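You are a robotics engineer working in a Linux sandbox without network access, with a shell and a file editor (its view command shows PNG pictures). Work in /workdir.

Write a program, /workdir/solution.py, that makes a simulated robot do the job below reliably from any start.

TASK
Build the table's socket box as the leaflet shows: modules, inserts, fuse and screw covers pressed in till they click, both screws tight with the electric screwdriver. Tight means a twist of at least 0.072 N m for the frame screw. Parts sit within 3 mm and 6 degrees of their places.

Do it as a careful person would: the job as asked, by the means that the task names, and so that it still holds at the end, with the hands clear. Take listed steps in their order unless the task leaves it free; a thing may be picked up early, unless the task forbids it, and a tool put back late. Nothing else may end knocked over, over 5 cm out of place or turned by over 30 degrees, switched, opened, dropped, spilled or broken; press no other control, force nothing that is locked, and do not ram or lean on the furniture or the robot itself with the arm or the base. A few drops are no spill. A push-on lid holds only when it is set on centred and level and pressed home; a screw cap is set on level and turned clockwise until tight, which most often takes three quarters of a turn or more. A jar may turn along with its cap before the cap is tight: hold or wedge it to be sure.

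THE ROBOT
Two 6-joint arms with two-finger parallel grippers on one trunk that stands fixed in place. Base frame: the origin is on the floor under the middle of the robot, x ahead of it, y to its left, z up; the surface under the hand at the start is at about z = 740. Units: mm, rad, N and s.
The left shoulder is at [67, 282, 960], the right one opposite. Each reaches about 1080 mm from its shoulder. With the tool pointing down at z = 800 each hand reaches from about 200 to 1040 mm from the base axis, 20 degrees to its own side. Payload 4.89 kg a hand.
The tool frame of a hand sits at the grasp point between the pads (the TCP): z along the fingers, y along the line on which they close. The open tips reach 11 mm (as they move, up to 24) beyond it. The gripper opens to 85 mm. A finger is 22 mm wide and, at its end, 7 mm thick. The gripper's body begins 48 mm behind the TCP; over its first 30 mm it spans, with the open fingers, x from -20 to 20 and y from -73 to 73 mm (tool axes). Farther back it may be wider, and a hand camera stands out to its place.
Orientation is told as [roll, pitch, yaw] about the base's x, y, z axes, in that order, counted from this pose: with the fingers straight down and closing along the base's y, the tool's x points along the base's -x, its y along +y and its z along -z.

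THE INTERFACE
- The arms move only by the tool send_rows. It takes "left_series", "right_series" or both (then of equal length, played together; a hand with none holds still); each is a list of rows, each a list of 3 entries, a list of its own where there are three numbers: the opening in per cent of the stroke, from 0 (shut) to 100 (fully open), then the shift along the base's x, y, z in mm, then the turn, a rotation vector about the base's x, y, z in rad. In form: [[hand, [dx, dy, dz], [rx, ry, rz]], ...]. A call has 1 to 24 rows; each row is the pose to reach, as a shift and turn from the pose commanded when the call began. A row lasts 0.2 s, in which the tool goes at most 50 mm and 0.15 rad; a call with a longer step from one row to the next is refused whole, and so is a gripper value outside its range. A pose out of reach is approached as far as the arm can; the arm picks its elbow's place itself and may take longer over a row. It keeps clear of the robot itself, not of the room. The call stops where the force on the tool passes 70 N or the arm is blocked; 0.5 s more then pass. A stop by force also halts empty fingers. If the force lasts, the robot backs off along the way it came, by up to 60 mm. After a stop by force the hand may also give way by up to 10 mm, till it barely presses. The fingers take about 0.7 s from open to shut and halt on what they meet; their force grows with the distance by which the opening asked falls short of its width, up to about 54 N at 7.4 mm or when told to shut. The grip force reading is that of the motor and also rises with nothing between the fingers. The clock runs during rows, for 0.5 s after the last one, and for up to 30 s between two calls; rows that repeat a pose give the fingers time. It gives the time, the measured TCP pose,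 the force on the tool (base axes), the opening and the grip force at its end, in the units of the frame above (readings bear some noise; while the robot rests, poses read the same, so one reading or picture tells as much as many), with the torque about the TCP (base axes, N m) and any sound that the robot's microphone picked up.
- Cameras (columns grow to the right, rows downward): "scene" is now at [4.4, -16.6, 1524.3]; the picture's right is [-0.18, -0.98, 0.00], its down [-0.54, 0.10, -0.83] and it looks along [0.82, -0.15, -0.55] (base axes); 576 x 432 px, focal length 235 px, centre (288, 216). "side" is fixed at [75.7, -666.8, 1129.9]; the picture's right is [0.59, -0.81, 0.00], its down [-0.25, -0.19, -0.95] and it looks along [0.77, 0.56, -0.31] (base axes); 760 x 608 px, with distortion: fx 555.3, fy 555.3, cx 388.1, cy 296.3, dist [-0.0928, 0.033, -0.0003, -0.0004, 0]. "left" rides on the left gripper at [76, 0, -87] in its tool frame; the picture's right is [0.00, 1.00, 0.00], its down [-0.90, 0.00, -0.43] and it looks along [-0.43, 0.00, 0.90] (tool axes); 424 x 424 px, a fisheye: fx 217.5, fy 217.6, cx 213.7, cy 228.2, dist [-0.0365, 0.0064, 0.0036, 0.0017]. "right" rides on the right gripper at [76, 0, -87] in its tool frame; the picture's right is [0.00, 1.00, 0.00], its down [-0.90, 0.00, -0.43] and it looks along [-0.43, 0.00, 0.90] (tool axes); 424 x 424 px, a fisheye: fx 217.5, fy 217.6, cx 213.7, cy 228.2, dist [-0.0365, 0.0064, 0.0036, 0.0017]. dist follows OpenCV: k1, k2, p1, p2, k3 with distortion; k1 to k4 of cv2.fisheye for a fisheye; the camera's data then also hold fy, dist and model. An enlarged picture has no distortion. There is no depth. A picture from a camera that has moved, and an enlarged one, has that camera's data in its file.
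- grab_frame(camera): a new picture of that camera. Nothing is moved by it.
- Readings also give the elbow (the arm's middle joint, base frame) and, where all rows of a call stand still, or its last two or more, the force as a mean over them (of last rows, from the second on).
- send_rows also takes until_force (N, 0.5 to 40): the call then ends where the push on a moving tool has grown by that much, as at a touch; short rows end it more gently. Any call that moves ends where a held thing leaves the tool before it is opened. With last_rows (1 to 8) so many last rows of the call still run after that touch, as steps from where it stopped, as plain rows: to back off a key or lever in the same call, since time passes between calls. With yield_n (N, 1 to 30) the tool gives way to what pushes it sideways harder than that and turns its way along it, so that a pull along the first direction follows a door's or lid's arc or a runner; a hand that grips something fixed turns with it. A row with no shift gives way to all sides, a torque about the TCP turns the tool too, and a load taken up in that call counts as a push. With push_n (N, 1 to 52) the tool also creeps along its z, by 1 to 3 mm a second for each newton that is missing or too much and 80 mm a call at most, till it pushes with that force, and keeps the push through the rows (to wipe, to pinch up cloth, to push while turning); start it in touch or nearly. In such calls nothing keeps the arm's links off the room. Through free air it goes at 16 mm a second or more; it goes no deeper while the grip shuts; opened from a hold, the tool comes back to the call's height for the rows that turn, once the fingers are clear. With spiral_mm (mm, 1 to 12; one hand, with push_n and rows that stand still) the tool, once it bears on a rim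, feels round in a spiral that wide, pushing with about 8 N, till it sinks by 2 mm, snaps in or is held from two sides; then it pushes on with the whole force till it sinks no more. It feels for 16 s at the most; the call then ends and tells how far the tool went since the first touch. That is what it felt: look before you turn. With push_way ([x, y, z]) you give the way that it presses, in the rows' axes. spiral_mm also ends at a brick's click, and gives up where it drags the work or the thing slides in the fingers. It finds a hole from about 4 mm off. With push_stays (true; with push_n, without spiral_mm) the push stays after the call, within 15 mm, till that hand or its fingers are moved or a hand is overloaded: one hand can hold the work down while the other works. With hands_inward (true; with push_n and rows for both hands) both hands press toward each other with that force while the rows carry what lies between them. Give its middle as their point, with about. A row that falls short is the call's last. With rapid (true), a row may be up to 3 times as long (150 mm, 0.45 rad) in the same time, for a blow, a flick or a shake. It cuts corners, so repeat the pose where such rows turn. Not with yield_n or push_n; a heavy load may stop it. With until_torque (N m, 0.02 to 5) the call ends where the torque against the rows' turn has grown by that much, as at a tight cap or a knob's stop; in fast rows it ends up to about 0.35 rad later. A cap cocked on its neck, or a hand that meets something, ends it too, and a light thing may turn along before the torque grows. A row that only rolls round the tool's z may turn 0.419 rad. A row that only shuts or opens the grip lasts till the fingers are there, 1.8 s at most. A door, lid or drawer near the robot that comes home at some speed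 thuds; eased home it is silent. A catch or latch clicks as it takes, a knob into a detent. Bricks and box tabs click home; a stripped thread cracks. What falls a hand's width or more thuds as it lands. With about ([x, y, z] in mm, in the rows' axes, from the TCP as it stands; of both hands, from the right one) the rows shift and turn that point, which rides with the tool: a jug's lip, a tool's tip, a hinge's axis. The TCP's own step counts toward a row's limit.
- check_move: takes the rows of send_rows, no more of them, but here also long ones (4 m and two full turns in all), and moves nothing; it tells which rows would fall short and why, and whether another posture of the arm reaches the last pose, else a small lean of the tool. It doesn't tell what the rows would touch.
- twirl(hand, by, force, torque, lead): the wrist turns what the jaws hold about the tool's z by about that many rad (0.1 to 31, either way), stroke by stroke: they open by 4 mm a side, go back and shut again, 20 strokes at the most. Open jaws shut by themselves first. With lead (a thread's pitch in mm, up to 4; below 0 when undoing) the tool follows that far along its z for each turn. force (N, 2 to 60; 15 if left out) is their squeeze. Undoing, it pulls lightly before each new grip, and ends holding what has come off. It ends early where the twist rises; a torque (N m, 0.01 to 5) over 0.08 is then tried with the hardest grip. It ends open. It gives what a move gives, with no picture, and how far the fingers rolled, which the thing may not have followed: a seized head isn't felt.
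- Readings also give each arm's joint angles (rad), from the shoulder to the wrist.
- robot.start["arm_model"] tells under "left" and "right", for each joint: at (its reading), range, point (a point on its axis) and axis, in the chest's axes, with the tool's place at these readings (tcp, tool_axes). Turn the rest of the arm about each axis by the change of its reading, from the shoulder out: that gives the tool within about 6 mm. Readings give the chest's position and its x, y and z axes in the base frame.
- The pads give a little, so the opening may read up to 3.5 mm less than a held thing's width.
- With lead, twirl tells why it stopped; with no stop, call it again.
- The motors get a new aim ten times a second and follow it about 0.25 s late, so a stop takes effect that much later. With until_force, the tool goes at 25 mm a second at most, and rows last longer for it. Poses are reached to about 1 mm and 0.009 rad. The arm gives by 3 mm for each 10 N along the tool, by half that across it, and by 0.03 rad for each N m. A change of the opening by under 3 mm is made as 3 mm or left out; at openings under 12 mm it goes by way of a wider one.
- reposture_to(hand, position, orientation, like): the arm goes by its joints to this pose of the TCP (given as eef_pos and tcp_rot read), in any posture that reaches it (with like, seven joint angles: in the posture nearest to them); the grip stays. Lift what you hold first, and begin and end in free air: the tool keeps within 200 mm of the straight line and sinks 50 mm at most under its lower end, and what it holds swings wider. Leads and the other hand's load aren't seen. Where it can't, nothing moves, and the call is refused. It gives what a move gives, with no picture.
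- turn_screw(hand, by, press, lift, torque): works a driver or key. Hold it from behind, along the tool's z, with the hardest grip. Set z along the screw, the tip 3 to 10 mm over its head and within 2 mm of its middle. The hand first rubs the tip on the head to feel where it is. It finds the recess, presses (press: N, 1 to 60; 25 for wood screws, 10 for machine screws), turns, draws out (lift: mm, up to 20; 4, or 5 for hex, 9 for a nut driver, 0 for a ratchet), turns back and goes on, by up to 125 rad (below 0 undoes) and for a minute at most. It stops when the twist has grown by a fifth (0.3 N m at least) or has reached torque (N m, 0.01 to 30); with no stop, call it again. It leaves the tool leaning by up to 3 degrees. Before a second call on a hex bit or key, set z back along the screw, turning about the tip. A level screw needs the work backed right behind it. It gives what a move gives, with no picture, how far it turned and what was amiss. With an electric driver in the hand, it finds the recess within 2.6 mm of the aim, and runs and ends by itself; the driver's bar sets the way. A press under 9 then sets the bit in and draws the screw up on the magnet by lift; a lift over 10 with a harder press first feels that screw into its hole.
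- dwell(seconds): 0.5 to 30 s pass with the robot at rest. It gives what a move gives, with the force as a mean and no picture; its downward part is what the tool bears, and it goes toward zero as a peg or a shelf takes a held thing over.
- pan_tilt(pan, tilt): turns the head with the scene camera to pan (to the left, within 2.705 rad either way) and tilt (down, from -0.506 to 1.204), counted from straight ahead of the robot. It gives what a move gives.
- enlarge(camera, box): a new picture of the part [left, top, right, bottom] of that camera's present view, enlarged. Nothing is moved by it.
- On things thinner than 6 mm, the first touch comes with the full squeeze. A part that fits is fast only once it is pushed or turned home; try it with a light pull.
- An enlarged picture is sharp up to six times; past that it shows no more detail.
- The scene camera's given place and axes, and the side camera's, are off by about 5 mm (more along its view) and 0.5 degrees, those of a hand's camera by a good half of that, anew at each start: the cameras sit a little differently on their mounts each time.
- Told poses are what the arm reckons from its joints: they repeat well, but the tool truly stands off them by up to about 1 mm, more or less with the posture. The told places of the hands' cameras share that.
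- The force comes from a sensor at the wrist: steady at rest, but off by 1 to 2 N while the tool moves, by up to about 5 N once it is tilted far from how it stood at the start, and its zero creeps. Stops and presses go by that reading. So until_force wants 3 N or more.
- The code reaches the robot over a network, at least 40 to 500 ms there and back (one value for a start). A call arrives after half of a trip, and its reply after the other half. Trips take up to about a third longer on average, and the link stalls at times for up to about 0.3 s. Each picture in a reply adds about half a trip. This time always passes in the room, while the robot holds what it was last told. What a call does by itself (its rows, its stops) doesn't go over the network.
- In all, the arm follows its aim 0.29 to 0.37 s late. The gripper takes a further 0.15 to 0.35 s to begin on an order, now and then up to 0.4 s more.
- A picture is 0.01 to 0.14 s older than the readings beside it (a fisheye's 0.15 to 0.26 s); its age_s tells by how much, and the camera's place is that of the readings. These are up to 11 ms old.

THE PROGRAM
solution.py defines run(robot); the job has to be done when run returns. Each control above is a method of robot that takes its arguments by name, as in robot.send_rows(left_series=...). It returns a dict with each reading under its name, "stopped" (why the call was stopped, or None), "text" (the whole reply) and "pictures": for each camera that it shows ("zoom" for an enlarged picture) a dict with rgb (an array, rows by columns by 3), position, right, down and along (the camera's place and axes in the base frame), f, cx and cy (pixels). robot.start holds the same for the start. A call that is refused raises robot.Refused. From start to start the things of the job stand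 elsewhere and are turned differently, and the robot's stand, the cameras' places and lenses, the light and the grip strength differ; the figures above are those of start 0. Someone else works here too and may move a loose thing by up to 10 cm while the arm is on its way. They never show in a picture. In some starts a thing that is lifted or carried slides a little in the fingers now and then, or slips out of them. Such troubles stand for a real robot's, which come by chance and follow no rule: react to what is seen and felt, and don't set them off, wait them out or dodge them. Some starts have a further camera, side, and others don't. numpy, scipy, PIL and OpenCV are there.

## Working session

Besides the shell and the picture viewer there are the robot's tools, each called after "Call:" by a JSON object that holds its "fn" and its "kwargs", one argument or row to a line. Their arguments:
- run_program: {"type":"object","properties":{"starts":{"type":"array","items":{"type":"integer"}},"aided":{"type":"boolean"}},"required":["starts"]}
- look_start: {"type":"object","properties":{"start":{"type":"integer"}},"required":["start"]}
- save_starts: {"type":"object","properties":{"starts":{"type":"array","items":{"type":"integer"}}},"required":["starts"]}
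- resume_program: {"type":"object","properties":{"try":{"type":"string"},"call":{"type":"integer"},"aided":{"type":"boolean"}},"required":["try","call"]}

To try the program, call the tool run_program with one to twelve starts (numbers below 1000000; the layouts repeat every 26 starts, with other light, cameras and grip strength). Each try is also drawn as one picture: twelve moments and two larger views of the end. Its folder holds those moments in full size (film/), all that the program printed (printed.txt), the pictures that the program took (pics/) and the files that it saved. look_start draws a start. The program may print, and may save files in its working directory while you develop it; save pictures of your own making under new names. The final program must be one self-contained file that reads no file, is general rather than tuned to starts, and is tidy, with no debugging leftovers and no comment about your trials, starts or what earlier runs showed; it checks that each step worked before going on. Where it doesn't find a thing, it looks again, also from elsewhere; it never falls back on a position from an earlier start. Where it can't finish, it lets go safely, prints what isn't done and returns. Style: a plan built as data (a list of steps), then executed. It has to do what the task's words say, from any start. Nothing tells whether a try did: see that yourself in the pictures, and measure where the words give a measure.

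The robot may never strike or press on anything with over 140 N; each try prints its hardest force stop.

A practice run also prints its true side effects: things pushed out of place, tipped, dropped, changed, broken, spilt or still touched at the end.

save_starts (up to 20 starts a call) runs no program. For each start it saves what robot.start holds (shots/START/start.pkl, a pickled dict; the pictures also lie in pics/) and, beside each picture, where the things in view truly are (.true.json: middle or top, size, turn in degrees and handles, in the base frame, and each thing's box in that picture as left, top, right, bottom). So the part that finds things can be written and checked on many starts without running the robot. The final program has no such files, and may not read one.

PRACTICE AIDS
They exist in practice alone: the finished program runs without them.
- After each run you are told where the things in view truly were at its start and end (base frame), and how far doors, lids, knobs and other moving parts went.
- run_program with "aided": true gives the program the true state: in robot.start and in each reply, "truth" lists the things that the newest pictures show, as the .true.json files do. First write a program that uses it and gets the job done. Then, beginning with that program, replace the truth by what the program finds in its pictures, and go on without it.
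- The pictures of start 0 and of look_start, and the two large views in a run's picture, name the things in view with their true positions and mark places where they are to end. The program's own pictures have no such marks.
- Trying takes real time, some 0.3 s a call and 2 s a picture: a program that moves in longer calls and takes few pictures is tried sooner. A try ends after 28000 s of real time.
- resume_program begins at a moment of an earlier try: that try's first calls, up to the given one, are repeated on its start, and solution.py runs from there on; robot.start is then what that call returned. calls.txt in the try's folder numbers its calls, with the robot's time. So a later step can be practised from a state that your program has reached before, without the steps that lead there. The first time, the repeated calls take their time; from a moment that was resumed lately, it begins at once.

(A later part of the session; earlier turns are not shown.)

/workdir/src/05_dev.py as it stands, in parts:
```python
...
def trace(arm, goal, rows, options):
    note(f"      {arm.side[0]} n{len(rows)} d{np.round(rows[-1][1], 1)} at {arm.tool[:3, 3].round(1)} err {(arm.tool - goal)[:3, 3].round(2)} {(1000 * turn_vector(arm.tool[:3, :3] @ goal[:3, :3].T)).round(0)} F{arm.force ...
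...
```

Call:
{"fn": "run_program", "kwargs": {
  "starts": [26,30,33,35,37,38,45,48,50,28,36,44],
  "aided": true
}}

```text
start 26: the program ran to its end; ended at 2313 s after 1111 calls; force stops 0; side effects: none; picture: runs/058_start26/film.png
truly, at the start (base frame, mm): socket box housing middle [987.0, -77.0, 760.0], turned -95.0 degrees; power inlet middle [835.0, -59.0, 753.0], turned -32.0 degrees; cable grommet middle [756.0, -573.0, 753.0], turned 95.0 degrees; trim frame middle [739.0, -15.0, 745.0], turned 94.0 degrees; switch module middle [884.0, 390.0, 763.0], turned 163.0 degrees; mains module middle [977.0, 240.0, 762.0], turned -78.0 degrees; mains module middle [743.0, 226.0, 762.0], turned 15.0 degrees; charger module middle [861.0, 144.0, 762.0], turned -120.0 degrees; grey jack carrier middle [883.0, 301.0, 762.0], turned 140.0 degrees; beige jack carrier middle [831.0, 57.0, 762.0], turned -72.0 degrees; blue network insert middle [721.0, -269.0, 747.0], turned 81.0 degrees; yellow network insert middle [763.0, -361.0, 747.0], turned 108.0 degrees; purple video insert middle [852.0, -436.0, 747.0], turned -57.0 degrees; green audio insert middle [732.0, -472.0, 747.0], turned -11.0 degrees; fuse carrier middle [738.0, -308.0, 746.0], turned -164.0 degrees; frame screw middle [933.0, -551.0, 743.0], turned 106.0 degrees
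truly, at the end (base frame, mm): socket box housing middle [828.0, -88.0, 760.0], turned -85.0 degrees; power inlet middle [812.0, 84.0, 767.0], turned 95.0 degrees; cable grommet middle [845.0, -261.0, 767.0], turned -84.0 degrees; trim frame middle [829.0, -89.0, 785.0], turned 95.0 degrees; switch module middle [817.0, 34.0, 771.0], turned -84.0 degrees; mains module middle [826.0, -64.0, 770.0], turned -85.0 degrees; mains module middle [821.0, -15.0, 770.0], turned -84.0 degrees; charger module middle [831.0, -112.0, 770.0], turned -85.0 degrees; grey jack carrier middle [836.0, -161.0, 770.0], turned -85.0 degrees; beige jack carrier middle [840.0, -210.0, 770.0], turned -84.0 degrees; blue network insert middle [835.0, -151.0, 782.0], turned 97.0 degrees; yellow network insert middle [837.0, -172.0, 782.0], turned -85.0 degrees; purple video insert middle [839.0, -200.0, 782.0], turned 97.0 degrees; green audio insert middle [841.0, -220.0, 782.0], turned 96.0 degrees; fuse carrier middle [818.0, 23.0, 784.0], turned -175.0 degrees; frame screw middle [843.0, -242.0, 785.0], turned 127.0 degrees
fit in the green insert: the green insert is not where it was
fit in the frame: the right arm did not get through (stopped in row 5 (right hand): the held thing left the tool; the commanded pose is now the measured one)
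ALL DONE

start 30: the program ran to its end; ended at 2098 s after 970 calls; force stops 0; side effects: none; picture: runs/058_start30/film.png
truly, at the start (base frame, mm): socket box housing middle [831.0, -35.0, 760.0], turned -89.0 degrees; power inlet middle [713.0, -422.0, 753.0], turned 106.0 degrees; cable grommet middle [1006.0, -28.0, 753.0], turned -12.0 degrees; trim frame middle [702.0, 71.0, 745.0], turned -82.0 degrees; switch module middle [950.0, 147.0, 763.0], turned -178.0 degrees; mains module middle [775.0, 350.0, 762.0], turned 153.0 degrees; mains module middle [906.0, 387.0, 762.0], turned -160.0 degrees; charger module middle [986.0, 373.0, 762.0], turned -88.0 degrees; grey jack carrier middle [857.0, 206.0, 762.0], turned 28.0 degrees; beige jack carrier middle [969.0, 241.0, 762.0], turned -8.0 degrees; blue network insert middle [734.0, -493.0, 747.0], turned 10.0 degrees; yellow network insert middle [664.0, -450.0, 747.0], turned 174.0 degrees; purple video insert middle [888.0, -422.0, 747.0], turned 175.0 degrees; green audio insert middle [767.0, -425.0, 747.0], turned -169.0 degrees; fuse carrier middle [652.0, -293.0, 746.0], turned 151.0 degrees; screw cover middle [750.0, -346.0, 745.0], turned -36.0 degrees
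truly, at the end (base frame, mm): socket box housing middle [831.0, -35.0, 760.0], turned -89.0 degrees; power inlet middle [827.0, 139.0, 767.0], turned 91.0 degrees; cable grommet middle [835.0, -209.0, 767.0], turned -89.0 degrees; trim frame middle [831.0, -34.0, 785.0], turned -89.0 degrees; switch module middle [828.0, 88.0, 772.0], turned -89.0 degrees; mains module middle [829.0, 39.0, 770.0], turned 91.0 degrees; mains module middle [830.0, -10.0, 770.0], turned 91.0 degrees; charger module middle [831.0, -59.0, 770.0], turned -89.0 degrees; grey jack carrier middle [832.0, -108.0, 770.0], turned -88.0 degrees; beige jack carrier middle [833.0, -157.0, 770.0], turned -89.0 degrees; blue network insert middle [832.0, -98.0, 782.0], turned -91.0 degrees; yellow network insert middle [833.0, -119.0, 782.0], turned -88.0 degrees; purple video insert middle [833.0, -147.0, 782.0], turned -88.0 degrees; green audio insert middle [834.0, -168.0, 782.0], turned -91.0 degrees; fuse carrier middle [828.0, 77.0, 784.0], turned -149.0 degrees; screw cover middle [828.0, 121.0, 797.0], turned -141.0 degrees
solution.py:2243: RuntimeWarning: invalid value encountered in arccos
  note(f"  press {arm.side} lean {np.degrees(np.arccos(-tool[2, 2])):.0f}: first {first:.1f}, at {touched and force} N {height:.1f} {arm.force.round(0)} {arm.heard}")
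fit carrier the grey carrier: the grey carrier is not where it was
put in the screw 2: the right arm did not get through (stopped in row 11 (right hand): the held thing left the tool; the commanded pose is now the measured one)
ALL DONE

start 33: the program ran to its end; ended at 1598 s after 799 calls; force stops 0; side effects: none; picture: runs/058_start33/film.png
truly, at the start (base frame, mm): socket box housing middle [797.0, -79.0, 760.0], turned -88.0 degrees; power inlet middle [697.0, -376.0, 753.0], turned 156.0 degrees; cable grommet middle [914.0, -336.0, 753.0], turned -57.0 degrees; trim frame middle [684.0, -103.0, 745.0], turned 95.0 degrees; switch module middle [905.0, 184.0, 763.0], turned 35.0 degrees; mains module middle [800.0, 305.0, 762.0], turned 14.0 degrees; mains module middle [923.0, 326.0, 762.0], turned 16.0 degrees; charger module middle [935.0, 97.0, 762.0], turned -63.0 degrees; grey jack carrier middle [725.0, 309.0, 762.0], turned -108.0 degrees; beige jack carrier middle [698.0, 152.0, 762.0], turned -161.0 degrees; blue network insert middle [861.0, -565.0, 747.0], turned 145.0 degrees; yellow network insert middle [877.0, -414.0, 747.0], turned 51.0 degrees; purple video insert middle [718.0, -522.0, 747.0], turned 17.0 degrees; green audio insert middle [918.0, -202.0, 747.0], turned 69.0 degrees; fuse carrier middle [769.0, -463.0, 746.0], turned 77.0 degrees; frame screw middle [896.0, -139.0, 744.0], turned -15.0 degrees
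truly, at the end (base frame, mm): socket box housing middle [795.0, -79.0, 760.0], turned -88.0 degrees; power inlet middle [790.0, 94.0, 767.0], turned 92.0 degrees; cable grommet middle [799.0, -252.0, 767.0], turned -88.0 degrees; trim frame middle [795.0, -79.0, 785.0], turned 91.0 degrees; switch module middle [791.0, 43.0, 771.0], turned -89.0 degrees; mains module middle [793.0, -6.0, 770.0], turned -89.0 degrees; mains module middle [794.0, -55.0, 770.0], turned -88.0 degrees; charger module middle [795.0, -104.0, 770.0], turned -88.0 degrees; grey jack carrier middle [797.0, -153.0, 770.0], turned -89.0 degrees; beige jack carrier middle [798.0, -202.0, 770.0], turned -89.0 degrees; blue network insert middle [796.0, -142.0, 782.0], turned 91.0 degrees; yellow network insert middle [797.0, -163.0, 782.0], turned -91.0 degrees; purple video insert middle [798.0, -191.0, 782.0], turned 89.0 degrees; green audio insert middle [798.0, -212.0, 782.0], turned -90.0 degrees; fuse carrier middle [792.0, 32.0, 784.0], turned -74.0 degrees; frame screw middle [791.0, 76.0, 785.0], turned 3.0 degrees
ALL DONE

start 35: the program ran to its end; ended at 1899 s after 861 calls; force stops 0; side effects: none; picture: runs/058_start35/film.png
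truly, at the start (base frame, mm): socket box housing middle [830.0, 100.0, 760.0], turned -90.0 degrees; power inlet middle [900.0, -25.0, 753.0], turned 106.0 degrees; cable grommet middle [683.0, -248.0, 753.0], turned -3.0 degrees; trim frame middle [710.0, 100.0, 745.0], turned -90.0 degrees; switch module middle [766.0, 374.0, 763.0], turned 75.0 degrees; mains module middle [945.0, 163.0, 762.0], turned 178.0 degrees; mains module middle [1033.0, 467.0, 762.0], turned 101.0 degrees; charger module middle [931.0, 34.0, 762.0], turned 171.0 degrees; grey jack carrier middle [672.0, 426.0, 762.0], turned 96.0 degrees; beige jack carrier middle [665.0, 342.0, 762.0], turned -14.0 degrees; blue network insert middle [691.0, -322.0, 747.0], turned -101.0 degrees; yellow network insert middle [754.0, -224.0, 747.0], turned -178.0 degrees; purple video insert middle [680.0, -127.0, 747.0], turned 170.0 degrees; green audio insert middle [875.0, -320.0, 747.0], turned 24.0 degrees; fuse carrier middle [643.0, -174.0, 746.0], turned -149.0 degrees; frame screw middle [624.0, -226.0, 743.0], turned 157.0 degrees
truly, at the end (base frame, mm): socket box housing middle [830.0, 99.0, 760.0], turned -90.0 degrees; power inlet middle [830.0, 273.0, 767.0], turned 90.0 degrees; cable grommet middle [829.0, -74.0, 767.0], turned -90.0 degrees; trim frame middle [829.0, 100.0, 785.0], turned -90.0 degrees; switch module middle [830.0, 222.0, 772.0], turned -90.0 degrees; mains module middle [830.0, 173.0, 770.0], turned 90.0 degrees; mains module middle [830.0, 124.0, 770.0], turned 90.0 degrees; charger module middle [829.0, 75.0, 770.0], turned 90.0 degrees; grey jack carrier middle [829.0, 26.0, 770.0], turned -90.0 degrees; beige jack carrier middle [829.0, -23.0, 770.0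], turned -90.0 degrees; blue network insert middle [829.0, 36.0, 782.0], turned 90.0 degrees; yellow network insert middle [829.0, 15.0, 782.0], turned -90.0 degrees; purple video insert middle [829.0, -13.0, 782.0], turned -90.0 degrees; green audio insert middle [829.0, -34.0, 782.0], turned -91.0 degrees; fuse carrier middle [830.0, 211.0, 784.0], turned 73.0 degrees; frame screw middle [830.0, 254.0, 785.0], turned 65.0 degrees
ALL DONE

start 37: the program ran to its end; ended at 2278 s after 979 calls; force stops 0; side effects: none; picture: runs/058_start37/film.png
truly, at the start (base frame, mm): socket box housing middle [831.0, 51.0, 760.0], turned -92.0 degrees; power inlet middle [995.0, -2.0, 753.0], turned -53.0 degrees; cable grommet middle [662.0, -221.0, 753.0], turned 67.0 degrees; trim frame middle [675.0, 171.0, 745.0], turned 89.0 degrees; switch module middle [965.0, 292.0, 763.0], turned 137.0 degrees; mains module middle [834.0, 276.0, 762.0], turned 95.0 degrees; mains module middle [998.0, 188.0, 762.0], turned 70.0 degrees; charger module middle [927.0, 488.0, 762.0], turned -50.0 degrees; grey jack carrier middle [739.0, 447.0, 762.0], turned -51.0 degrees; beige jack carrier middle [851.0, 367.0, 762.0], turned -85.0 degrees; blue network insert middle [822.0, -369.0, 747.0], turned 34.0 degrees; yellow network insert middle [922.0, -121.0, 747.0], turned -80.0 degrees; purple video insert middle [772.0, -269.0, 747.0], turned 21.0 degrees; green audio insert middle [722.0, -71.0, 747.0], turned -39.0 degrees; fuse carrier middle [744.0, -329.0, 746.0], turned -92.0 degrees; frame screw middle [627.0, -117.0, 744.0], turned -164.0 degrees
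truly, at the end (base frame, mm): socket box housing middle [832.0, 51.0, 760.0], turned -93.0 degrees; power inlet middle [840.0, 224.0, 767.0], turned 87.0 degrees; cable grommet middle [823.0, -122.0, 767.0], turned -93.0 degrees; trim frame middle [832.0, 51.0, 785.0], turned 87.0 degrees; switch module middle [837.0, 173.0, 771.0], turned -92.0 degrees; mains module middle [835.0, 124.0, 770.0], turned 87.0 degrees; mains module middle [833.0, 75.0, 770.0], turned 87.0 degrees; charger module middle [830.0, 27.0, 770.0], turned -93.0 degrees; grey jack carrier middle [828.0, -22.0, 770.0], turned -93.0 degrees; beige jack carrier middle [826.0, -71.0, 770.0], turned -93.0 degrees; blue network insert middle [829.0, -12.0, 782.0], turned 87.0 degrees; yellow network insert middle [828.0, -33.0, 782.0], turned 87.0 degrees; purple video insert middle [826.0, -61.0, 782.0], turned -93.0 degrees; green audio insert middle [825.0, -82.0, 782.0], turned -93.0 degrees; fuse carrier middle [837.0, 162.0, 784.0], turned -5.0 degrees; frame screw middle [839.0, 206.0, 785.0], turned 48.0 degrees
fit in the fuse: the fuse is not where it was
ALL DONE

start 38: the program ran to its end; ended at 1834 s after 840 calls; force stops 0; side effects: none; picture: runs/058_start38/film.png
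truly, at the start (base frame, mm): socket box housing middle [838.0, 79.0, 760.0], turned -88.0 degrees; power inlet middle [647.0, -462.0, 753.0], turned -84.0 degrees; cable grommet middle [997.0, -358.0, 753.0], turned -169.0 degrees; trim frame middle [696.0, 136.0, 745.0], turned -92.0 degrees; switch module middle [742.0, 421.0, 763.0], turned -146.0 degrees; mains module middle [819.0, 404.0, 762.0], turned -94.0 degrees; mains module middle [952.0, 439.0, 762.0], turned 69.0 degrees; charger module middle [938.0, 98.0, 762.0], turned -132.0 degrees; grey jack carrier middle [651.0, 433.0, 762.0], turned 149.0 degrees; beige jack carrier middle [898.0, 322.0, 762.0], turned 93.0 degrees; blue network insert middle [899.0, -320.0, 747.0], turned -1.0 degrees; yellow network insert middle [735.0, -219.0, 747.0], turned -68.0 degrees; purple video insert middle [753.0, -142.0, 747.0], turned 173.0 degrees; green audio insert middle [734.0, -347.0, 747.0], turned -5.0 degrees; fuse carrier middle [664.0, -327.0, 746.0], turned -91.0 degrees; frame screw middle [775.0, 19.0, 744.0], turned -126.0 degrees
truly, at the end (base frame, mm): socket box housing middle [838.0, 79.0, 760.0], turned -88.0 degrees; power inlet middle [832.0, 252.0, 767.0], turned 92.0 degrees; cable grommet middle [844.0, -94.0, 767.0], turned -88.0 degrees; trim frame middle [838.0, 79.0, 785.0], turned -88.0 degrees; switch module middle [834.0, 201.0, 771.0], turned -88.0 degrees; mains module middle [837.0, 103.0, 770.0], turned 92.0 degrees; mains module middle [835.0, 152.0, 770.0], turned -88.0 degrees; charger module middle [839.0, 54.0, 770.0], turned -88.0 degrees; grey jack carrier middle [841.0, 6.0, 770.0], turned -88.0 degrees; beige jack carrier middle [842.0, -43.0, 770.0],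 turned -88.0 degrees; blue network insert middle [840.0, 16.0, 782.0], turned -88.0 degrees; yellow network insert middle [841.0, -5.0, 782.0], turned -89.0 degrees; purple video insert middle [842.0, -33.0, 782.0], turned -87.0 degrees; green audio insert middle [843.0, -54.0, 782.0], turned -89.0 degrees; fuse carrier middle [834.0, 190.0, 784.0], turned -149.0 degrees; frame screw middle [833.0, 234.0, 785.0], turned 5.0 degrees
ALL DONE

start 45: the program ran to its end; ended at 1671 s after 855 calls; force stops 0; side effects: none; picture: runs/058_start45/film.png
truly, at the start (base frame, mm): socket box housing middle [796.0, 80.0, 760.0], turned -90.0 degrees; power inlet middle [939.0, -51.0, 753.0], turned -70.0 degrees; cable grommet middle [885.0, 0.0, 753.0], turned 143.0 degrees; trim frame middle [690.0, 36.0, 745.0], turned -80.0 degrees; switch module middle [923.0, 214.0, 763.0], turned 64.0 degrees; mains module middle [807.0, 350.0, 762.0], turned 39.0 degrees; mains module middle [934.0, 549.0, 762.0], turned -67.0 degrees; charger module middle [834.0, 426.0, 762.0], turned 88.0 degrees; grey jack carrier middle [727.0, 389.0, 762.0], turned 144.0 degrees; beige jack carrier middle [1018.0, 379.0, 762.0], turned 50.0 degrees; blue network insert middle [778.0, -468.0, 747.0], turned 70.0 degrees; yellow network insert middle [680.0, -376.0, 747.0], turned 139.0 degrees; purple video insert middle [775.0, -212.0, 747.0], turned 115.0 degrees; green audio insert middle [704.0, -295.0, 747.0], turned 130.0 degrees; fuse carrier middle [705.0, -247.0, 746.0], turned 79.0 degrees; frame screw middle [634.0, -236.0, 744.0], turned -145.0 degrees
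truly, at the end (base frame, mm): socket box housing middle [797.0, 80.0, 760.0], turned -90.0 degrees; power inlet middle [797.0, 254.0, 767.0], turned 90.0 degrees; cable grommet middle [797.0, -93.0, 767.0], turned -90.0 degrees; trim frame middle [796.0, 81.0, 785.0], turned -90.0 degrees; switch module middle [796.0, 203.0, 771.0], turned -90.0 degrees; mains module middle [797.0, 105.0, 770.0], turned -90.0 degrees; mains module middle [797.0, 154.0, 770.0], turned -90.0 degrees; charger module middle [797.0, 56.0, 770.0], turned -90.0 degrees; grey jack carrier middle [797.0, 7.0, 770.0], turned -90.0 degrees; beige jack carrier middle [797.0, -42.0, 770.0], turned -90.0 degrees; blue network insert middle [797.0, 17.0, 782.0], turned -90.0 degrees; yellow network insert middle [797.0, -4.0, 782.0], turned -90.0 degrees; purple video insert middle [797.0, -32.0, 782.0], turned 90.0 degrees; green audio insert middle [797.0, -53.0, 782.0], turned -90.0 degrees; fuse carrier middle [797.0, 192.0, 784.0], turned -76.0 degrees; frame screw middle [797.0, -75.0, 785.0], turned 100.0 degrees
fit carrier the grey carrier: the blue insert is not where it was
ALL DONE

start 48: the program ran to its end; ended at 1872 s after 911 calls; force stops 0; side effects: none; picture: runs/058_start48/film.png
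truly, at the start (base frame, mm): socket box housing middle [880.0, 50.0, 760.0], turned -90.0 degrees; power inlet middle [965.0, -113.0, 753.0], turned 168.0 degrees; cable grommet middle [696.0, 9.0, 753.0], turned -170.0 degrees; trim frame middle [764.0, 17.0, 745.0], turned 90.0 degrees; switch module middle [917.0, 472.0, 763.0], turned 134.0 degrees; mains module middle [769.0, 294.0, 762.0], turned -157.0 degrees; mains module middle [955.0, 237.0, 762.0], turned 134.0 degrees; charger module middle [707.0, 379.0, 762.0], turned -134.0 degrees; grey jack carrier middle [768.0, 457.0, 762.0], turned 123.0 degrees; beige jack carrier middle [1081.0, 414.0, 762.0], turned 15.0 degrees; blue network insert middle [903.0, -427.0, 747.0], turned 180.0 degrees; yellow network insert middle [728.0, -225.0, 747.0], turned -97.0 degrees; purple video insert middle [903.0, -370.0, 747.0], turned -165.0 degrees; green audio insert middle [1000.0, -344.0, 747.0], turned 51.0 degrees; fuse carrier middle [945.0, -34.0, 746.0], turned 94.0 degrees; frame screw middle [765.0, -291.0, 743.0], turned -157.0 degrees
truly, at the end (base frame, mm): socket box housing middle [879.0, 50.0, 760.0], turned -90.0 degrees; power inlet middle [878.0, 223.0, 767.0], turned 90.0 degrees; cable grommet middle [881.0, -124.0, 767.0], turned -90.0 degrees; trim frame middle [879.0, 50.0, 785.0], turned 91.0 degrees; switch module middle [878.0, 172.0, 771.0], turned -89.0 degrees; mains module middle [879.0, 123.0, 770.0], turned 90.0 degrees; mains module middle [879.0, 74.0, 770.0], turned 91.0 degrees; charger module middle [879.0, 25.0, 770.0], turned -90.0 degrees; grey jack carrier middle [880.0, -24.0, 770.0], turned -90.0 degrees; beige jack carrier middle [880.0, -73.0, 770.0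], turned -90.0 degrees; blue network insert middle [880.0, -13.0, 782.0], turned -91.0 degrees; yellow network insert middle [880.0, -34.0, 782.0], turned -92.0 degrees; purple video insert middle [880.0, -62.0, 782.0], turned -90.0 degrees; fuse carrier middle [878.0, 161.0, 784.0], turned -168.0 degrees; frame screw middle [880.0, -105.0, 785.0], turned 69.0 degrees; screw cover middle [881.0, -105.0, 797.0], turned 150.0 degrees
ALL DONE

start 50: the program ran to its end; ended at 2457 s after 1034 calls; force stops 0; side effects: none; picture: runs/058_start50/film.png
truly, at the start (base frame, mm): socket box housing middle [826.0, 80.0, 760.0], turned -88.0 degrees; power inlet middle [836.0, -399.0, 753.0], turned -37.0 degrees; cable grommet middle [944.0, -47.0, 753.0], turned -149.0 degrees; trim frame middle [721.0, 146.0, 745.0], turned -81.0 degrees; switch module middle [908.0, 436.0, 763.0], turned 11.0 degrees; mains module middle [696.0, 431.0, 762.0], turned 8.0 degrees; mains module middle [928.0, 162.0, 762.0], turned 57.0 degrees; charger module middle [797.0, 445.0, 762.0], turned -110.0 degrees; grey jack carrier middle [909.0, 304.0, 762.0], turned -92.0 degrees; beige jack carrier middle [944.0, 369.0, 762.0], turned 176.0 degrees; blue network insert middle [724.0, -392.0, 747.0], turned 82.0 degrees; yellow network insert middle [912.0, -283.0, 747.0], turned 12.0 degrees; purple video insert middle [640.0, -114.0, 747.0], turned -165.0 degrees; green audio insert middle [707.0, -232.0, 747.0], turned -34.0 degrees; fuse carrier middle [742.0, -71.0, 746.0], turned -51.0 degrees; frame screw middle [643.0, -35.0, 743.0], turned -128.0 degrees
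truly, at the end (base frame, mm): socket box housing middle [826.0, 79.0, 760.0], turned -88.0 degrees; power inlet middle [820.0, 252.0, 767.0], turned 92.0 degrees; cable grommet middle [832.0, -94.0, 767.0], turned -88.0 degrees; trim frame middle [827.0, 80.0, 785.0], turned -88.0 degrees; switch module middle [822.0, 202.0, 771.0], turned -88.0 degrees; mains module middle [824.0, 153.0, 770.0], turned -88.0 degrees; mains module middle [825.0, 104.0, 770.0], turned 92.0 degrees; charger module middle [827.0, 55.0, 770.0], turned 92.0 degrees; grey jack carrier middle [829.0, 6.0, 770.0], turned -88.0 degrees; beige jack carrier middle [831.0, -43.0, 770.0], turned -88.0 degrees; blue network insert middle [829.0, 16.0, 782.0], turned -89.0 degrees; yellow network insert middle [829.0, -5.0, 782.0], turned -87.0 degrees; purple video insert middle [830.0, -33.0, 782.0], turned 90.0 degrees; green audio insert middle [831.0, -54.0, 782.0], turned -89.0 degrees; fuse carrier middle [822.0, 191.0, 784.0], turned 85.0 degrees; frame screw middle [832.0, -76.0, 785.0], turned 67.0 degrees
fit carrier the grey carrier: the left arm did not get through (stopped in row 6 (left hand): the held thing left the tool; the commanded pose is now the measured one)
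fit in the fuse: the left arm did not get through (stopped in row 4 (left hand): the held thing left the tool; the commanded pose is now the measured one)
ALL DONE

start 28: the program ran to its end; ended at 2006 s after 893 calls; force stops 0; side effects: none; picture: runs/058_start28/film.png
truly, at the start (base frame, mm): socket box housing middle [809.0, -59.0, 760.0], turned -87.0 degrees; power inlet middle [946.0, -172.0, 753.0], turned 34.0 degrees; cable grommet middle [816.0, -545.0, 753.0], turned 95.0 degrees; trim frame middle [710.0, -100.0, 745.0], turned -90.0 degrees; switch module middle [726.0, 185.0, 763.0], turned -118.0 degrees; mains module middle [962.0, 56.0, 762.0], turned -17.0 degrees; mains module middle [793.0, 338.0, 762.0], turned 81.0 degrees; charger module middle [1004.0, 316.0, 762.0], turned -125.0 degrees; grey jack carrier middle [800.0, 234.0, 762.0], turned 92.0 degrees; beige jack carrier middle [952.0, -23.0, 762.0], turned -5.0 degrees; blue network insert middle [658.0, -595.0, 747.0], turned -86.0 degrees; yellow network insert middle [652.0, -146.0, 747.0], turned 46.0 degrees; purple video insert middle [653.0, -259.0, 747.0], turned 77.0 degrees; green audio insert middle [707.0, -419.0, 747.0], turned 54.0 degrees; fuse carrier middle [805.0, -494.0, 746.0], turned -163.0 degrees; frame screw middle [645.0, -45.0, 744.0], turned 137.0 degrees
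truly, at the end (base frame, mm): socket box housing middle [809.0, -59.0, 760.0], turned -87.0 degrees; power inlet middle [799.0, 114.0, 767.0], turned 94.0 degrees; cable grommet middle [819.0, -233.0, 767.0], turned -87.0 degrees; trim frame middle [809.0, -59.0, 785.0], turned -87.0 degrees; switch module middle [802.0, 63.0, 771.0], turned -87.0 degrees; mains module middle [805.0, 14.0, 770.0], turned -87.0 degrees; mains module middle [808.0, -35.0, 770.0], turned -87.0 degrees; charger module middle [810.0, -84.0, 770.0], turned 93.0 degrees; grey jack carrier middle [813.0, -133.0, 770.0], turned -87.0 degrees; beige jack carrier middle [816.0, -182.0, 770.0], turned -87.0 degrees; blue network insert middle [813.0, -122.0, 782.0], turned 92.0 degrees; yellow network insert middle [814.0, -143.0, 782.0], turned -86.0 degrees; purple video insert middle [815.0, -171.0, 782.0], turned -87.0 degrees; green audio insert middle [817.0, -192.0, 782.0], turned -87.0 degrees; fuse carrier middle [803.0, 52.0, 784.0], turned -180.0 degrees; frame screw middle [818.0, -214.0, 785.0], turned 116.0 degrees
fit in the blue insert: the blue insert is not where it was
ALL DONE

start 36: the program ran to its end; ended at 1839 s after 930 calls; force stops 0; side effects: none; picture: runs/058_start36/film.png
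truly, at the start (base frame, mm): socket box housing middle [868.0, -61.0, 760.0], turned -107.0 degrees; power inlet middle [677.0, -366.0, 753.0], turned 74.0 degrees; cable grommet middle [765.0, -387.0, 753.0], turned -14.0 degrees; trim frame middle [710.0, -50.0, 745.0], turned -90.0 degrees; switch module middle [676.0, 417.0, 763.0], turned 154.0 degrees; mains module middle [797.0, 247.0, 762.0], turned 100.0 degrees; mains module middle [840.0, 403.0, 762.0], turned -117.0 degrees; charger module middle [876.0, 285.0, 762.0], turned 56.0 degrees; grey jack carrier middle [678.0, 284.0, 762.0], turned 29.0 degrees; beige jack carrier middle [823.0, 168.0, 762.0], turned -112.0 degrees; blue network insert middle [756.0, -457.0, 747.0], turned 135.0 degrees; yellow network insert middle [764.0, -91.0, 747.0], turned 80.0 degrees; purple video insert middle [688.0, -295.0, 747.0], turned -53.0 degrees; green audio insert middle [681.0, -463.0, 747.0], turned 9.0 degrees; fuse carrier middle [862.0, -438.0, 746.0], turned 128.0 degrees; frame screw middle [722.0, -353.0, 744.0], turned 41.0 degrees
truly, at the end (base frame, mm): socket box housing middle [868.0, -61.0, 760.0], turned -107.0 degrees; power inlet middle [918.0, 105.0, 767.0], turned 73.0 degrees; cable grommet middle [817.0, -227.0, 767.0], turned -107.0 degrees; trim frame middle [868.0, -61.0, 785.0], turned -107.0 degrees; switch module middle [903.0, 56.0, 771.0], turned -107.0 degrees; mains module middle [875.0, -37.0, 770.0], turned 73.0 degrees; mains module middle [889.0, 10.0, 770.0], turned -107.0 degrees; charger module middle [861.0, -84.0, 770.0], turned 73.0 degrees; grey jack carrier middle [846.0, -131.0, 770.0], turned -107.0 degrees; beige jack carrier middle [832.0, -178.0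, 770.0], turned -107.0 degrees; blue network insert middle [849.0, -121.0, 782.0], turned -108.0 degrees; yellow network insert middle [843.0, -141.0, 782.0], turned 72.0 degrees; purple video insert middle [835.0, -168.0, 782.0], turned 73.0 degrees; green audio insert middle [829.0, -188.0, 782.0], turned -107.0 degrees; fuse carrier middle [900.0, 46.0, 784.0], turned -92.0 degrees; frame screw middle [913.0, 88.0, 785.0], turned -1.0 degrees
fit in the mains 1: the mains 1 is not where it was
ALL DONE

start 44: the program ran to its end; ended at 2122 s after 988 calls; force stops 0; side effects: none; picture: runs/058_start44/film.png
truly, at the start (base frame, mm): socket box housing middle [831.0, 27.0, 760.0], turned -89.0 degrees; power inlet middle [900.0, -47.0, 753.0], turned 119.0 degrees; cable grommet middle [758.0, -413.0, 753.0], turned 166.0 degrees; trim frame middle [730.0, 41.0, 745.0], turned -93.0 degrees; switch module middle [825.0, 383.0, 763.0], turned 78.0 degrees; mains module middle [802.0, 293.0, 762.0], turned -61.0 degrees; mains module middle [689.0, 515.0, 762.0], turned 45.0 degrees; charger module middle [955.0, 123.0, 762.0], turned -166.0 degrees; grey jack carrier middle [666.0, 347.0, 762.0], turned -21.0 degrees; beige jack carrier middle [1002.0, 507.0, 762.0], turned 160.0 degrees; blue network insert middle [711.0, -301.0, 747.0], turned -34.0 degrees; yellow network insert middle [815.0, -427.0, 747.0], turned 174.0 degrees; purple video insert middle [742.0, -182.0, 747.0], turned -107.0 degrees; green audio insert middle [645.0, -246.0, 747.0], turned -39.0 degrees; fuse carrier middle [880.0, -307.0, 746.0], turned -120.0 degrees; frame screw middle [935.0, 54.0, 743.0], turned 171.0 degrees
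truly, at the end (base frame, mm): socket box housing middle [831.0, 27.0, 760.0], turned -90.0 degrees; power inlet middle [830.0, 201.0, 767.0], turned 91.0 degrees; cable grommet middle [832.0, -147.0, 767.0], turned -90.0 degrees; trim frame middle [831.0, 27.0, 785.0], turned -89.0 degrees; switch module middle [830.0, 150.0, 771.0], turned -89.0 degrees; mains module middle [831.0, 52.0, 770.0], turned -90.0 degrees; mains module middle [831.0, 101.0, 770.0], turned -90.0 degrees; charger module middle [831.0, 3.0, 770.0], turned 91.0 degrees; grey jack carrier middle [832.0, -46.0, 770.0], turned -90.0 degrees; beige jack carrier middle [832.0, -95.0, 770.0], turned -90.0 degrees; blue network insert middle [832.0, -36.0, 782.0], turned 93.0 degrees; yellow network insert middle [832.0, -57.0, 782.0], turned -89.0 degrees; purple video insert middle [832.0, -85.0, 782.0], turned -89.0 degrees; green audio insert middle [832.0, -106.0, 782.0], turned -91.0 degrees; fuse carrier middle [830.0, 139.0, 785.0], turned -167.0 degrees; frame screw middle [830.0, 182.0, 785.0], turned 96.0 degrees
fit in the cover 1: the cover 1 is not in its place
ALL DONE
```

```bash
cd /workdir; ls runs/058_start48/film; grep -v '^      ' runs/058_start44/trace.txt | sed -n '/20 fit in the cover/,$p' | cut -c1-200; grep -v '^      ' runs/058_start26/trace.txt | sed -n '/14 fit in the frame/,/15 put/p' | cut -c1-200
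```

```text
00_0s.png
01_81s.png
02_123s.png
03_200s.png
04_316s.png
05_445s.png
06_680s.png
07_886s.png
08_1098s.png
09_1355s.png
10_1582s.png
11_1872s.png
ck 792 20 fit in the cover 1
  #128 inspect cover 1 0.98 lead 10.0 [ 1.5 -0.5  0.4] 
cover 1: l w16 15>15 c0.9
  #129 confirm cover 1 0.89 [-1.2 -0.   0.1]
  take: touched -0.5 floor 2.7 force [ 1. -0.  1.]
  take: width 15.6 force [ 0. -1. -0.] seat [ 0.   0.1 -0.1]
  #130 held 0.88 [-0.  -0.  -0.2] 0.0 true-est [  2.6   0.3 -20.2] tilt 0/0
  #131 confirm housing 0.79 [ 1.5  0.6 -0.1]
  base 0.68 [-0.7 -0.1 -0.1]
  line up [1.81 0.73 0.73] 0.012
  #132 held 0.88 [ 0.1 -0.  -0.1] 0.0 true-est [  0.9  -1.  -21.6] tilt 0/0
  #133 confirm housing 0.83 [-0.  -0.1  0.2]
  base 0.66 [ 0.3 -0.  -0.1]
  line up [ 0.4  -0.66 -0.31] 0.003
  in: touched True sunk 0.7 of 4.4 force [-0.  0.  1.] 
  push 1: sunk 0.8 moved [ 0.1 -0.1 -0.1]  
  press left lean 0: first -6.1, at False N -6.1 [ 0. -0.  0.] 
found cover 1 0.74 [899.  61. 745.]
  #134 inspect cover 1 0.50 lead 9.3 [ 0.5  1.6 -0.1] 
  #135 round cover 1 0.62 lead 0.6 [ 0.9 -0.5  2.4] 
cover 1: l w12 15>15 c1.3 via [734.   8.] z0
  #139 confirm cover 1 0.77 [0.3 0.9 0.4]
  take: touched -0.4 floor 0.8 force [ 1. -0.  0.]
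  take: width 10.8 force [ 0. -1.  0.] seat [-0.2  0.6 -0.4]
  #140 held 0.39 [-1.1 -0.  -0.5] 0.0 
  set down True -6.3
  #141 inspect cover 1 0.82 lead 3.3 [-0.6 -1.  -0.2] 
  #142 round cover 1 0.71 lead 1.6 [ 0.1 -0.6 -0.8] 
cover 1: l w16 -30>60 c3.4 via [734.   8.] z1
  #146 confirm cover 1 0.70 [ 0.1  0.5 -0. ]
  take: touched -0.0 floor 1.9 force [-0. -1.  0.]
  take: width 15.6 force [-0. -0. -1.] seat [0.  0.1 0.1]
  #147 held 0.89 [ 0.2 -0.   0.2] 0.0 
  set down True -1.1
  #148 inspect cover 1 0.98 lead 10.0 [-0.4 -1.9 -0.3] 
cover 1: l w16 0>0 c0.5
  #149 confirm cover 1 0.88 [-0.5 -0.4  0.1]
  take: touched -0.7 floor 3.9 force [ 1. -1. -0.]
  take: width 15.6 force [ 0. -0. -2.] seat [-0.   0.8  0.1]
  #150 held 0.77 [-0.1 -0.1 -0.2] -0.0 true-est [  1.1   0.4 -21.7] tilt 0/0
  #151 confirm housing 0.74 [ 1.1  0.6 -0.5]
  base 0.74 [-0.2  0.  -0. ]
  line up [ 0.85  0.68 -1.23] 0.008
  #152 held 0.80 [ 0.1  0.  -0.1] -0.0 true-est [  0.3  -0.8 -20.2] tilt 0/0
  #153 confirm housing 0.72 [ 0.3 -0.1 -0.5]
  base 0.81 [-0.1  0.  -0. ]
  line up [ 0.26 -0.54  0.16] 0.008
  in: touched True sunk -0.4 of 5.2 force [0. 0. 1.] 
  push 1: sunk -0.4 moved [-0.1 -0.1  0. ]  
  push 1: sunk 3.6 moved [ 0.4 -0.5 -4. ] it sank and bears again, or is heard: snap
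  press left lean 0: first -0.1, at 20 N -0.5 [-5.  2. 20.] 
ck 954 21 fit in the cover 2
  #154 inspect cover 2 0.96 lead 10.0 [-0.8  0.7 -0.3] 
cover 2: r w16 0>0 c0.5
  #155 confirm cover 2 0.89 [ 0.  -0.5  0.2]
  take: touched -0.4 floor 3.0 force [1. 0. 0.]
  take: width 16.1 force [-0. -1.  0.] seat [ 0.6 -0.8 -0.1]
  #156 held 0.61 [-0.1 -0.  -0.1] 0.0 
  #157 confirm housing 0.76 [-0.7 -0.3 -1.2]
  base 0.58 [ 0.8  0.  -0. ]
  line up [ 0.23 -0.21 -0.73] 0.002
  in: touched True sunk -1.4 of 4.7 force [ 0. -0.  1.] 
  push 1: sunk -1.4 moved [0.1 0.  0. ]  
  push 1: sunk 1.5 moved [ 0.2 -0.1 -2.9]  it sank and bears again, or i 
  press right lean 0: first 2.3, at 20 N 0.8 [-5. -1. 20.] heard: snap
ck 988 end
ck 710 14 fit in the frame
  #124 inspect frame 0.89 lead 10.0 [-0.1 -0.3 -0.4] true-est [ 0.4  0.1 -0.1] tilt 0/0
frame: l w5 0>0 c2.5 via [718.   8.] z1
  #125 confirm frame 0.89 [1.4 0.1 0. ]
  take: touched -0.3 floor 2.0 force [-1.  1.  1.]
  take: width 4.8 force [-1.  1.  0.] seat [ 0.  -0.5  0.3]
  #126 held 0.81 [-0.  0. -0.] 0.1 true-est [-0.9  0.  -0.3] tilt 0/0
  set down True 0.4
  #127 inspect frame 0.84 lead 10.0 [ 0.2 -1.   1.1] true-est [-0.3  0.9 -1.6] tilt 0/0
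frame: r w56 0>0 c0.7
  #128 confirm frame 0.81 [-0.4  0.4 -0.3]
  take: touched -0.5 floor 3.7 force [ 0. -0.  1.]
  take: width 56.0 force [-1. -0. -0.] seat [-0.1  0.  -0.2]
found frame 0.89 [740. -10. 746.]
  #129 inspect frame 0.93 lead 10.0 [ 1.2 -0.2  0.1] true-est [ 0.   0.3 -0.6] tilt 0/0
  #130 round frame 0.84 lead 10.0 [ 1.3 -0.7 -0.5] true-est [-0.1  0.8  0. ] tilt 0/0
frame: l w5 15>15 c3.0 via [718.   8.] z1
  #144 confirm frame 0.92 [-0.1 -0.4  1.9]
  take: touched 0.3 floor 3.5 force [-1.  2.  1.]
  take: width 4.8 force [-1.  2.  0.] seat [ 0.   0.7 -0.9]
  #145 held 0.84 [-0.1  0.2  1.9] 0.0 true-est [-0.7  0.1  0.7] tilt 0/0
  set down True -0.2
  #146 inspect frame 0.86 lead 10.0 [-0.4  0.8  0.2] true-est [-0.4 -0.6 -0.7] tilt 0/0
frame: r w56 15>15 c1.2
  #147 confirm frame 0.85 [-0.2 -0.6  1.1]
  take: touched -0.3 floor 4.5 force [-0.  0.  1.]
  take: width 56.0 force [-0.  0.  0.] seat [ 0.2  0.1 -0.3]
  #148 held 0.77 [0.1 0.  0.1] 0.0 true-est [-0.3 -0.5 -0.4] tilt 0/0
  #149 confirm housing 0.85 [ 1.2 -0.6 -0.5]
  line up [ 1.37 -0.2   0.65] 0.009
  #150 held 0.79 [-0.   0.   0.1] 0.1 true-est [ 0.2 -0.5 -0.2] tilt 0/0
  #151 confirm housing 0.87 [-0.1 -0.1 -0.4]
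  line up [-0.2  -0.2  -0.05] 0.000
  in: touched True sunk 11.3 of 13.0 force [-0.  1. -2.] 
  press left lean 0: first -0.1, at 20 N -0.2 [-5.  3. 20.] 
  press right lean 0: first -0.4, at 20 N -0.5 [-6. -1. 21.] 
ck 874 15 put in the screw 1
```

View /workdir/runs/058_start48/film.png

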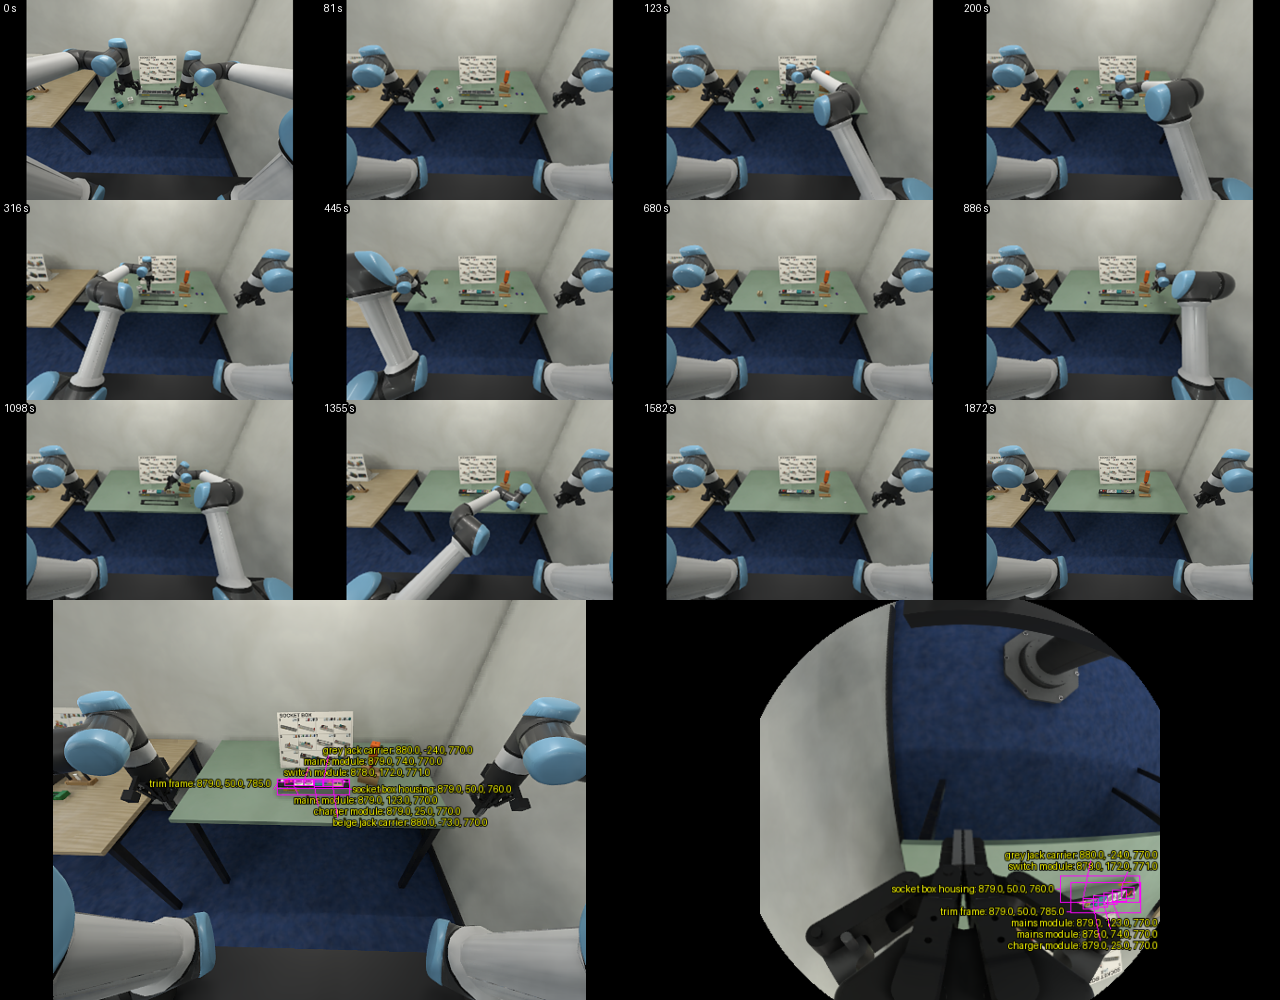

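```bash
cd /workdir; cat > dev/t60.py <<'EOF'
import re,glob,sys
name=sys.argv[1]; runs=sys.argv[2]
for f in sorted(glob.glob(f'/workdir/runs/{runs}_start*/trace.txt')):
    cur=None; out=[]
    for l in open(f):
        if l.startswith('      '): continue
        m=re.match(r'(\S.*?): ([lr]) w(\d+) (-?\d+)>(-?\d+)',l)
        if m: cur=m.group(1); lean=m.group(5)
        if cur and cur.startswith(name):
            m=re.match(r'  in: touched (\w+) sunk (\S+) of (\S+)',l)
            if m: out.append(f"| L{lean} {m.group(1)[0]}{m.group(2)}/{m.group(3)}"+('*' if 'snap' in l else ''))
            m=re.match(r'  push (\d): sunk (\S+)',l)
            if m: out.append(('s' if 'sank' in l or 'spiral' in l or 'felt' in l else 'p')+m.group(2)+('*' if 'snap' in l else ''))
            m=re.match(r'  press .*first (\S+), at (\S+) N (\S+)',l)
            if m: out.append(f"[{m.group(1)}>{m.group(3)}"+('*' if 'snap' in l else '')+']')
    if out: print(f.split('/')[3][2:].replace('start',''),' '.join(out))
EOF
python3 dev/t60.py cover '05[128]'; sed -n '/^def cover_shape/,/^def /p;/^def frame_shape/,/^def /p' src/35_parts.py
```

```text
1_1 | L15 T2.0/4.9 [1.2>-0.5*] | L30 T-0.3/3.6 p-0.3 s2.6 [1.2>-0.5*]
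1_13 | L0 T-0.8/4.6 p-0.8 s1.9 [1.3>-0.3*] | L0 T1.3/4.9 [1.6>-0.3*]
1_3 | L0 T-0.3/5.2 p-0.3 s3.9* [0.1>-0.3] | L0 T1.5/4.5 [1.8>-0.1*]
1_5 | L15 T0.5/4.7 p2.0 [1.2>0.2*] | L0 T2.2/4.6 [1.2>-0.3*]
1_6 | L30 T-0.2/4.9 p-0.2 s2.7 [0.9>-0.4*] | L0 F-0.1/0.7 p-0.1 s2.2 [1.0>-0.4*]
1_8 | L15 T2.3/4.7 [0.7>-0.8*] | L0 T1.9/4.4 [1.3>-0.2*]
2_14 | L0 T-0.8/4.2 p-0.8 s1.9 [1.6>0.3*] | L15 T1.0/4.6 [2.6>1.1*]
2_15 | L0 T-0.9/5.0 p-0.9 s1.8 [1.4>0.2*] | L15 T0.1/4.2 p0.1 s3.8* [-0.3>-0.7]
2_16 | L15 T-0.5/4.7 p-0.5 s3.2* [0.0>-0.5] | L0 T2.0/4.5 [1.3>-0.4*]
2_17 | L0 T-0.5/4.5 p-0.5 s3.4* [0.2>-0.1] | L45 T0.4/4.2 p0.4 s3.2 [-0.0>-1.7*]
2_18 | L15 T2.0/4.2 [0.9>-0.6*] | L0 T2.0/4.9 [1.4>-0.4*]
2_20 | L0 T-0.5/4.4 p-0.5 s1.9 [1.3>-0.2*] | L15 T-0.8/4.6 p-0.8 s1.9 [1.2>-0.5*]
2_21 | L0 T-1.8/4.7 p-1.8 s2.2* [1.2>0.8] | L30 T1.9/3.9 [1.0>-0.8*]
2_23 | L0 T1.1/4.9 [2.6>0.8*] | L45 T2.1/4.3 [0.9>-0.7*]
2_25 | L30 T-0.8/3.8 p-0.8 s1.8 [0.9>-1.0*] | L0 T2.0/4.7 [1.4>0.1*]
8_26 | L15 T-0.4/4.3 p-0.4 p2.3 [1.6>-0.1*] | L0 T-0.8/4.5 p-0.8 s2.8* [0.9>0.5]
8_28 | L0 T1.5/4.6 [2.1>0.4*] | L15 T1.7/4.4 [1.8>-0.3*]
8_30 | L0 T-0.7/4.8 p-0.7 s2.0 [1.6>0.1*] | L15 T0.2/4.6 p0.3 s2.7 [0.3>-1.2*]
8_33 | L0 T-1.8/4.8 p-1.7 s0.6 s0.8 [2.1>1.0*] | L0 T-0.6/4.4 p-0.6 s2.6* [1.0>0.3*]
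8_35 | L0 T2.5/4.9 [1.4>-0.3*] | L0 T2.0/4.1 [2.2>0.5*]
8_36 | L30 T-1.5/4.0 p-1.6 p1.3 [-0.0>-1.9*] | L0 T2.0/5.5 [1.1>-0.7*]
8_37 | L15 T-0.6/4.4 p-0.5 p2.3 [1.4>-0.4*] | L0 T1.6/4.9 [2.2>0.5*]
8_38 | L0 T2.1/4.3 [1.1>-0.7*] | L30 T-0.3/3.9 p-0.2 s3.5* [-0.8>-1.2]
8_44 | L15 T0.7/4.4 p0.8 [-6.1>-6.1] | L0 T-0.4/5.2 p-0.4 s3.6* [-0.1>-0.5] | L0 T-1.4/4.7 p-1.4 s1.5 [2.3>0.8*]
8_45 | L0 T1.8/4.4 [1.5>-0.2*] | L30 T3.0/3.6 [1.6>-0.1*]
8_48 | L0 T1.9/4.4 [2.2>0.6*] | L30 T-0.6/4.2 p-0.6 s2.2 [1.6>-0.1*]
8_50 | L0 T-0.3/4.2 p-0.3 s2.3 [0.9>-0.7*] | L30 F2.8/3.6 [0.8>-0.8*]
def frame_shape():
    shape = Shape(2.0).prism(rectangle(179, 28), -5.5, 5.5, "black", 0.6)
    window = rectangle(146.5, 23.4)
    shape.mark(window, 5.5, hole=True).rim(window, -5.5, -1, -1)
    for sign in (-1, 1):
        shape.mark(circle(3.25, sign * SCREW_X), 5.5, hole=True)
        shape.solid((-179, sign * 23.4, -5.5), (179, sign * 28, 5.5))
        shape.solid((sign * 146.5, -28, -5.5), (sign * 179, 28, 5.5))
        for x in np.linspace(-140, 140, 40):
            shape.spot((x, sign * 25.6, 5.5), Z, "black")
    return shape


def module_shape(colour):
def cover_shape():
    return Shape(0.8).turned([(0, -5), (8, -5), (8, 3.5), (4.8, 4.9), (0, 5.5)], "white")


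def finger_shape():
```

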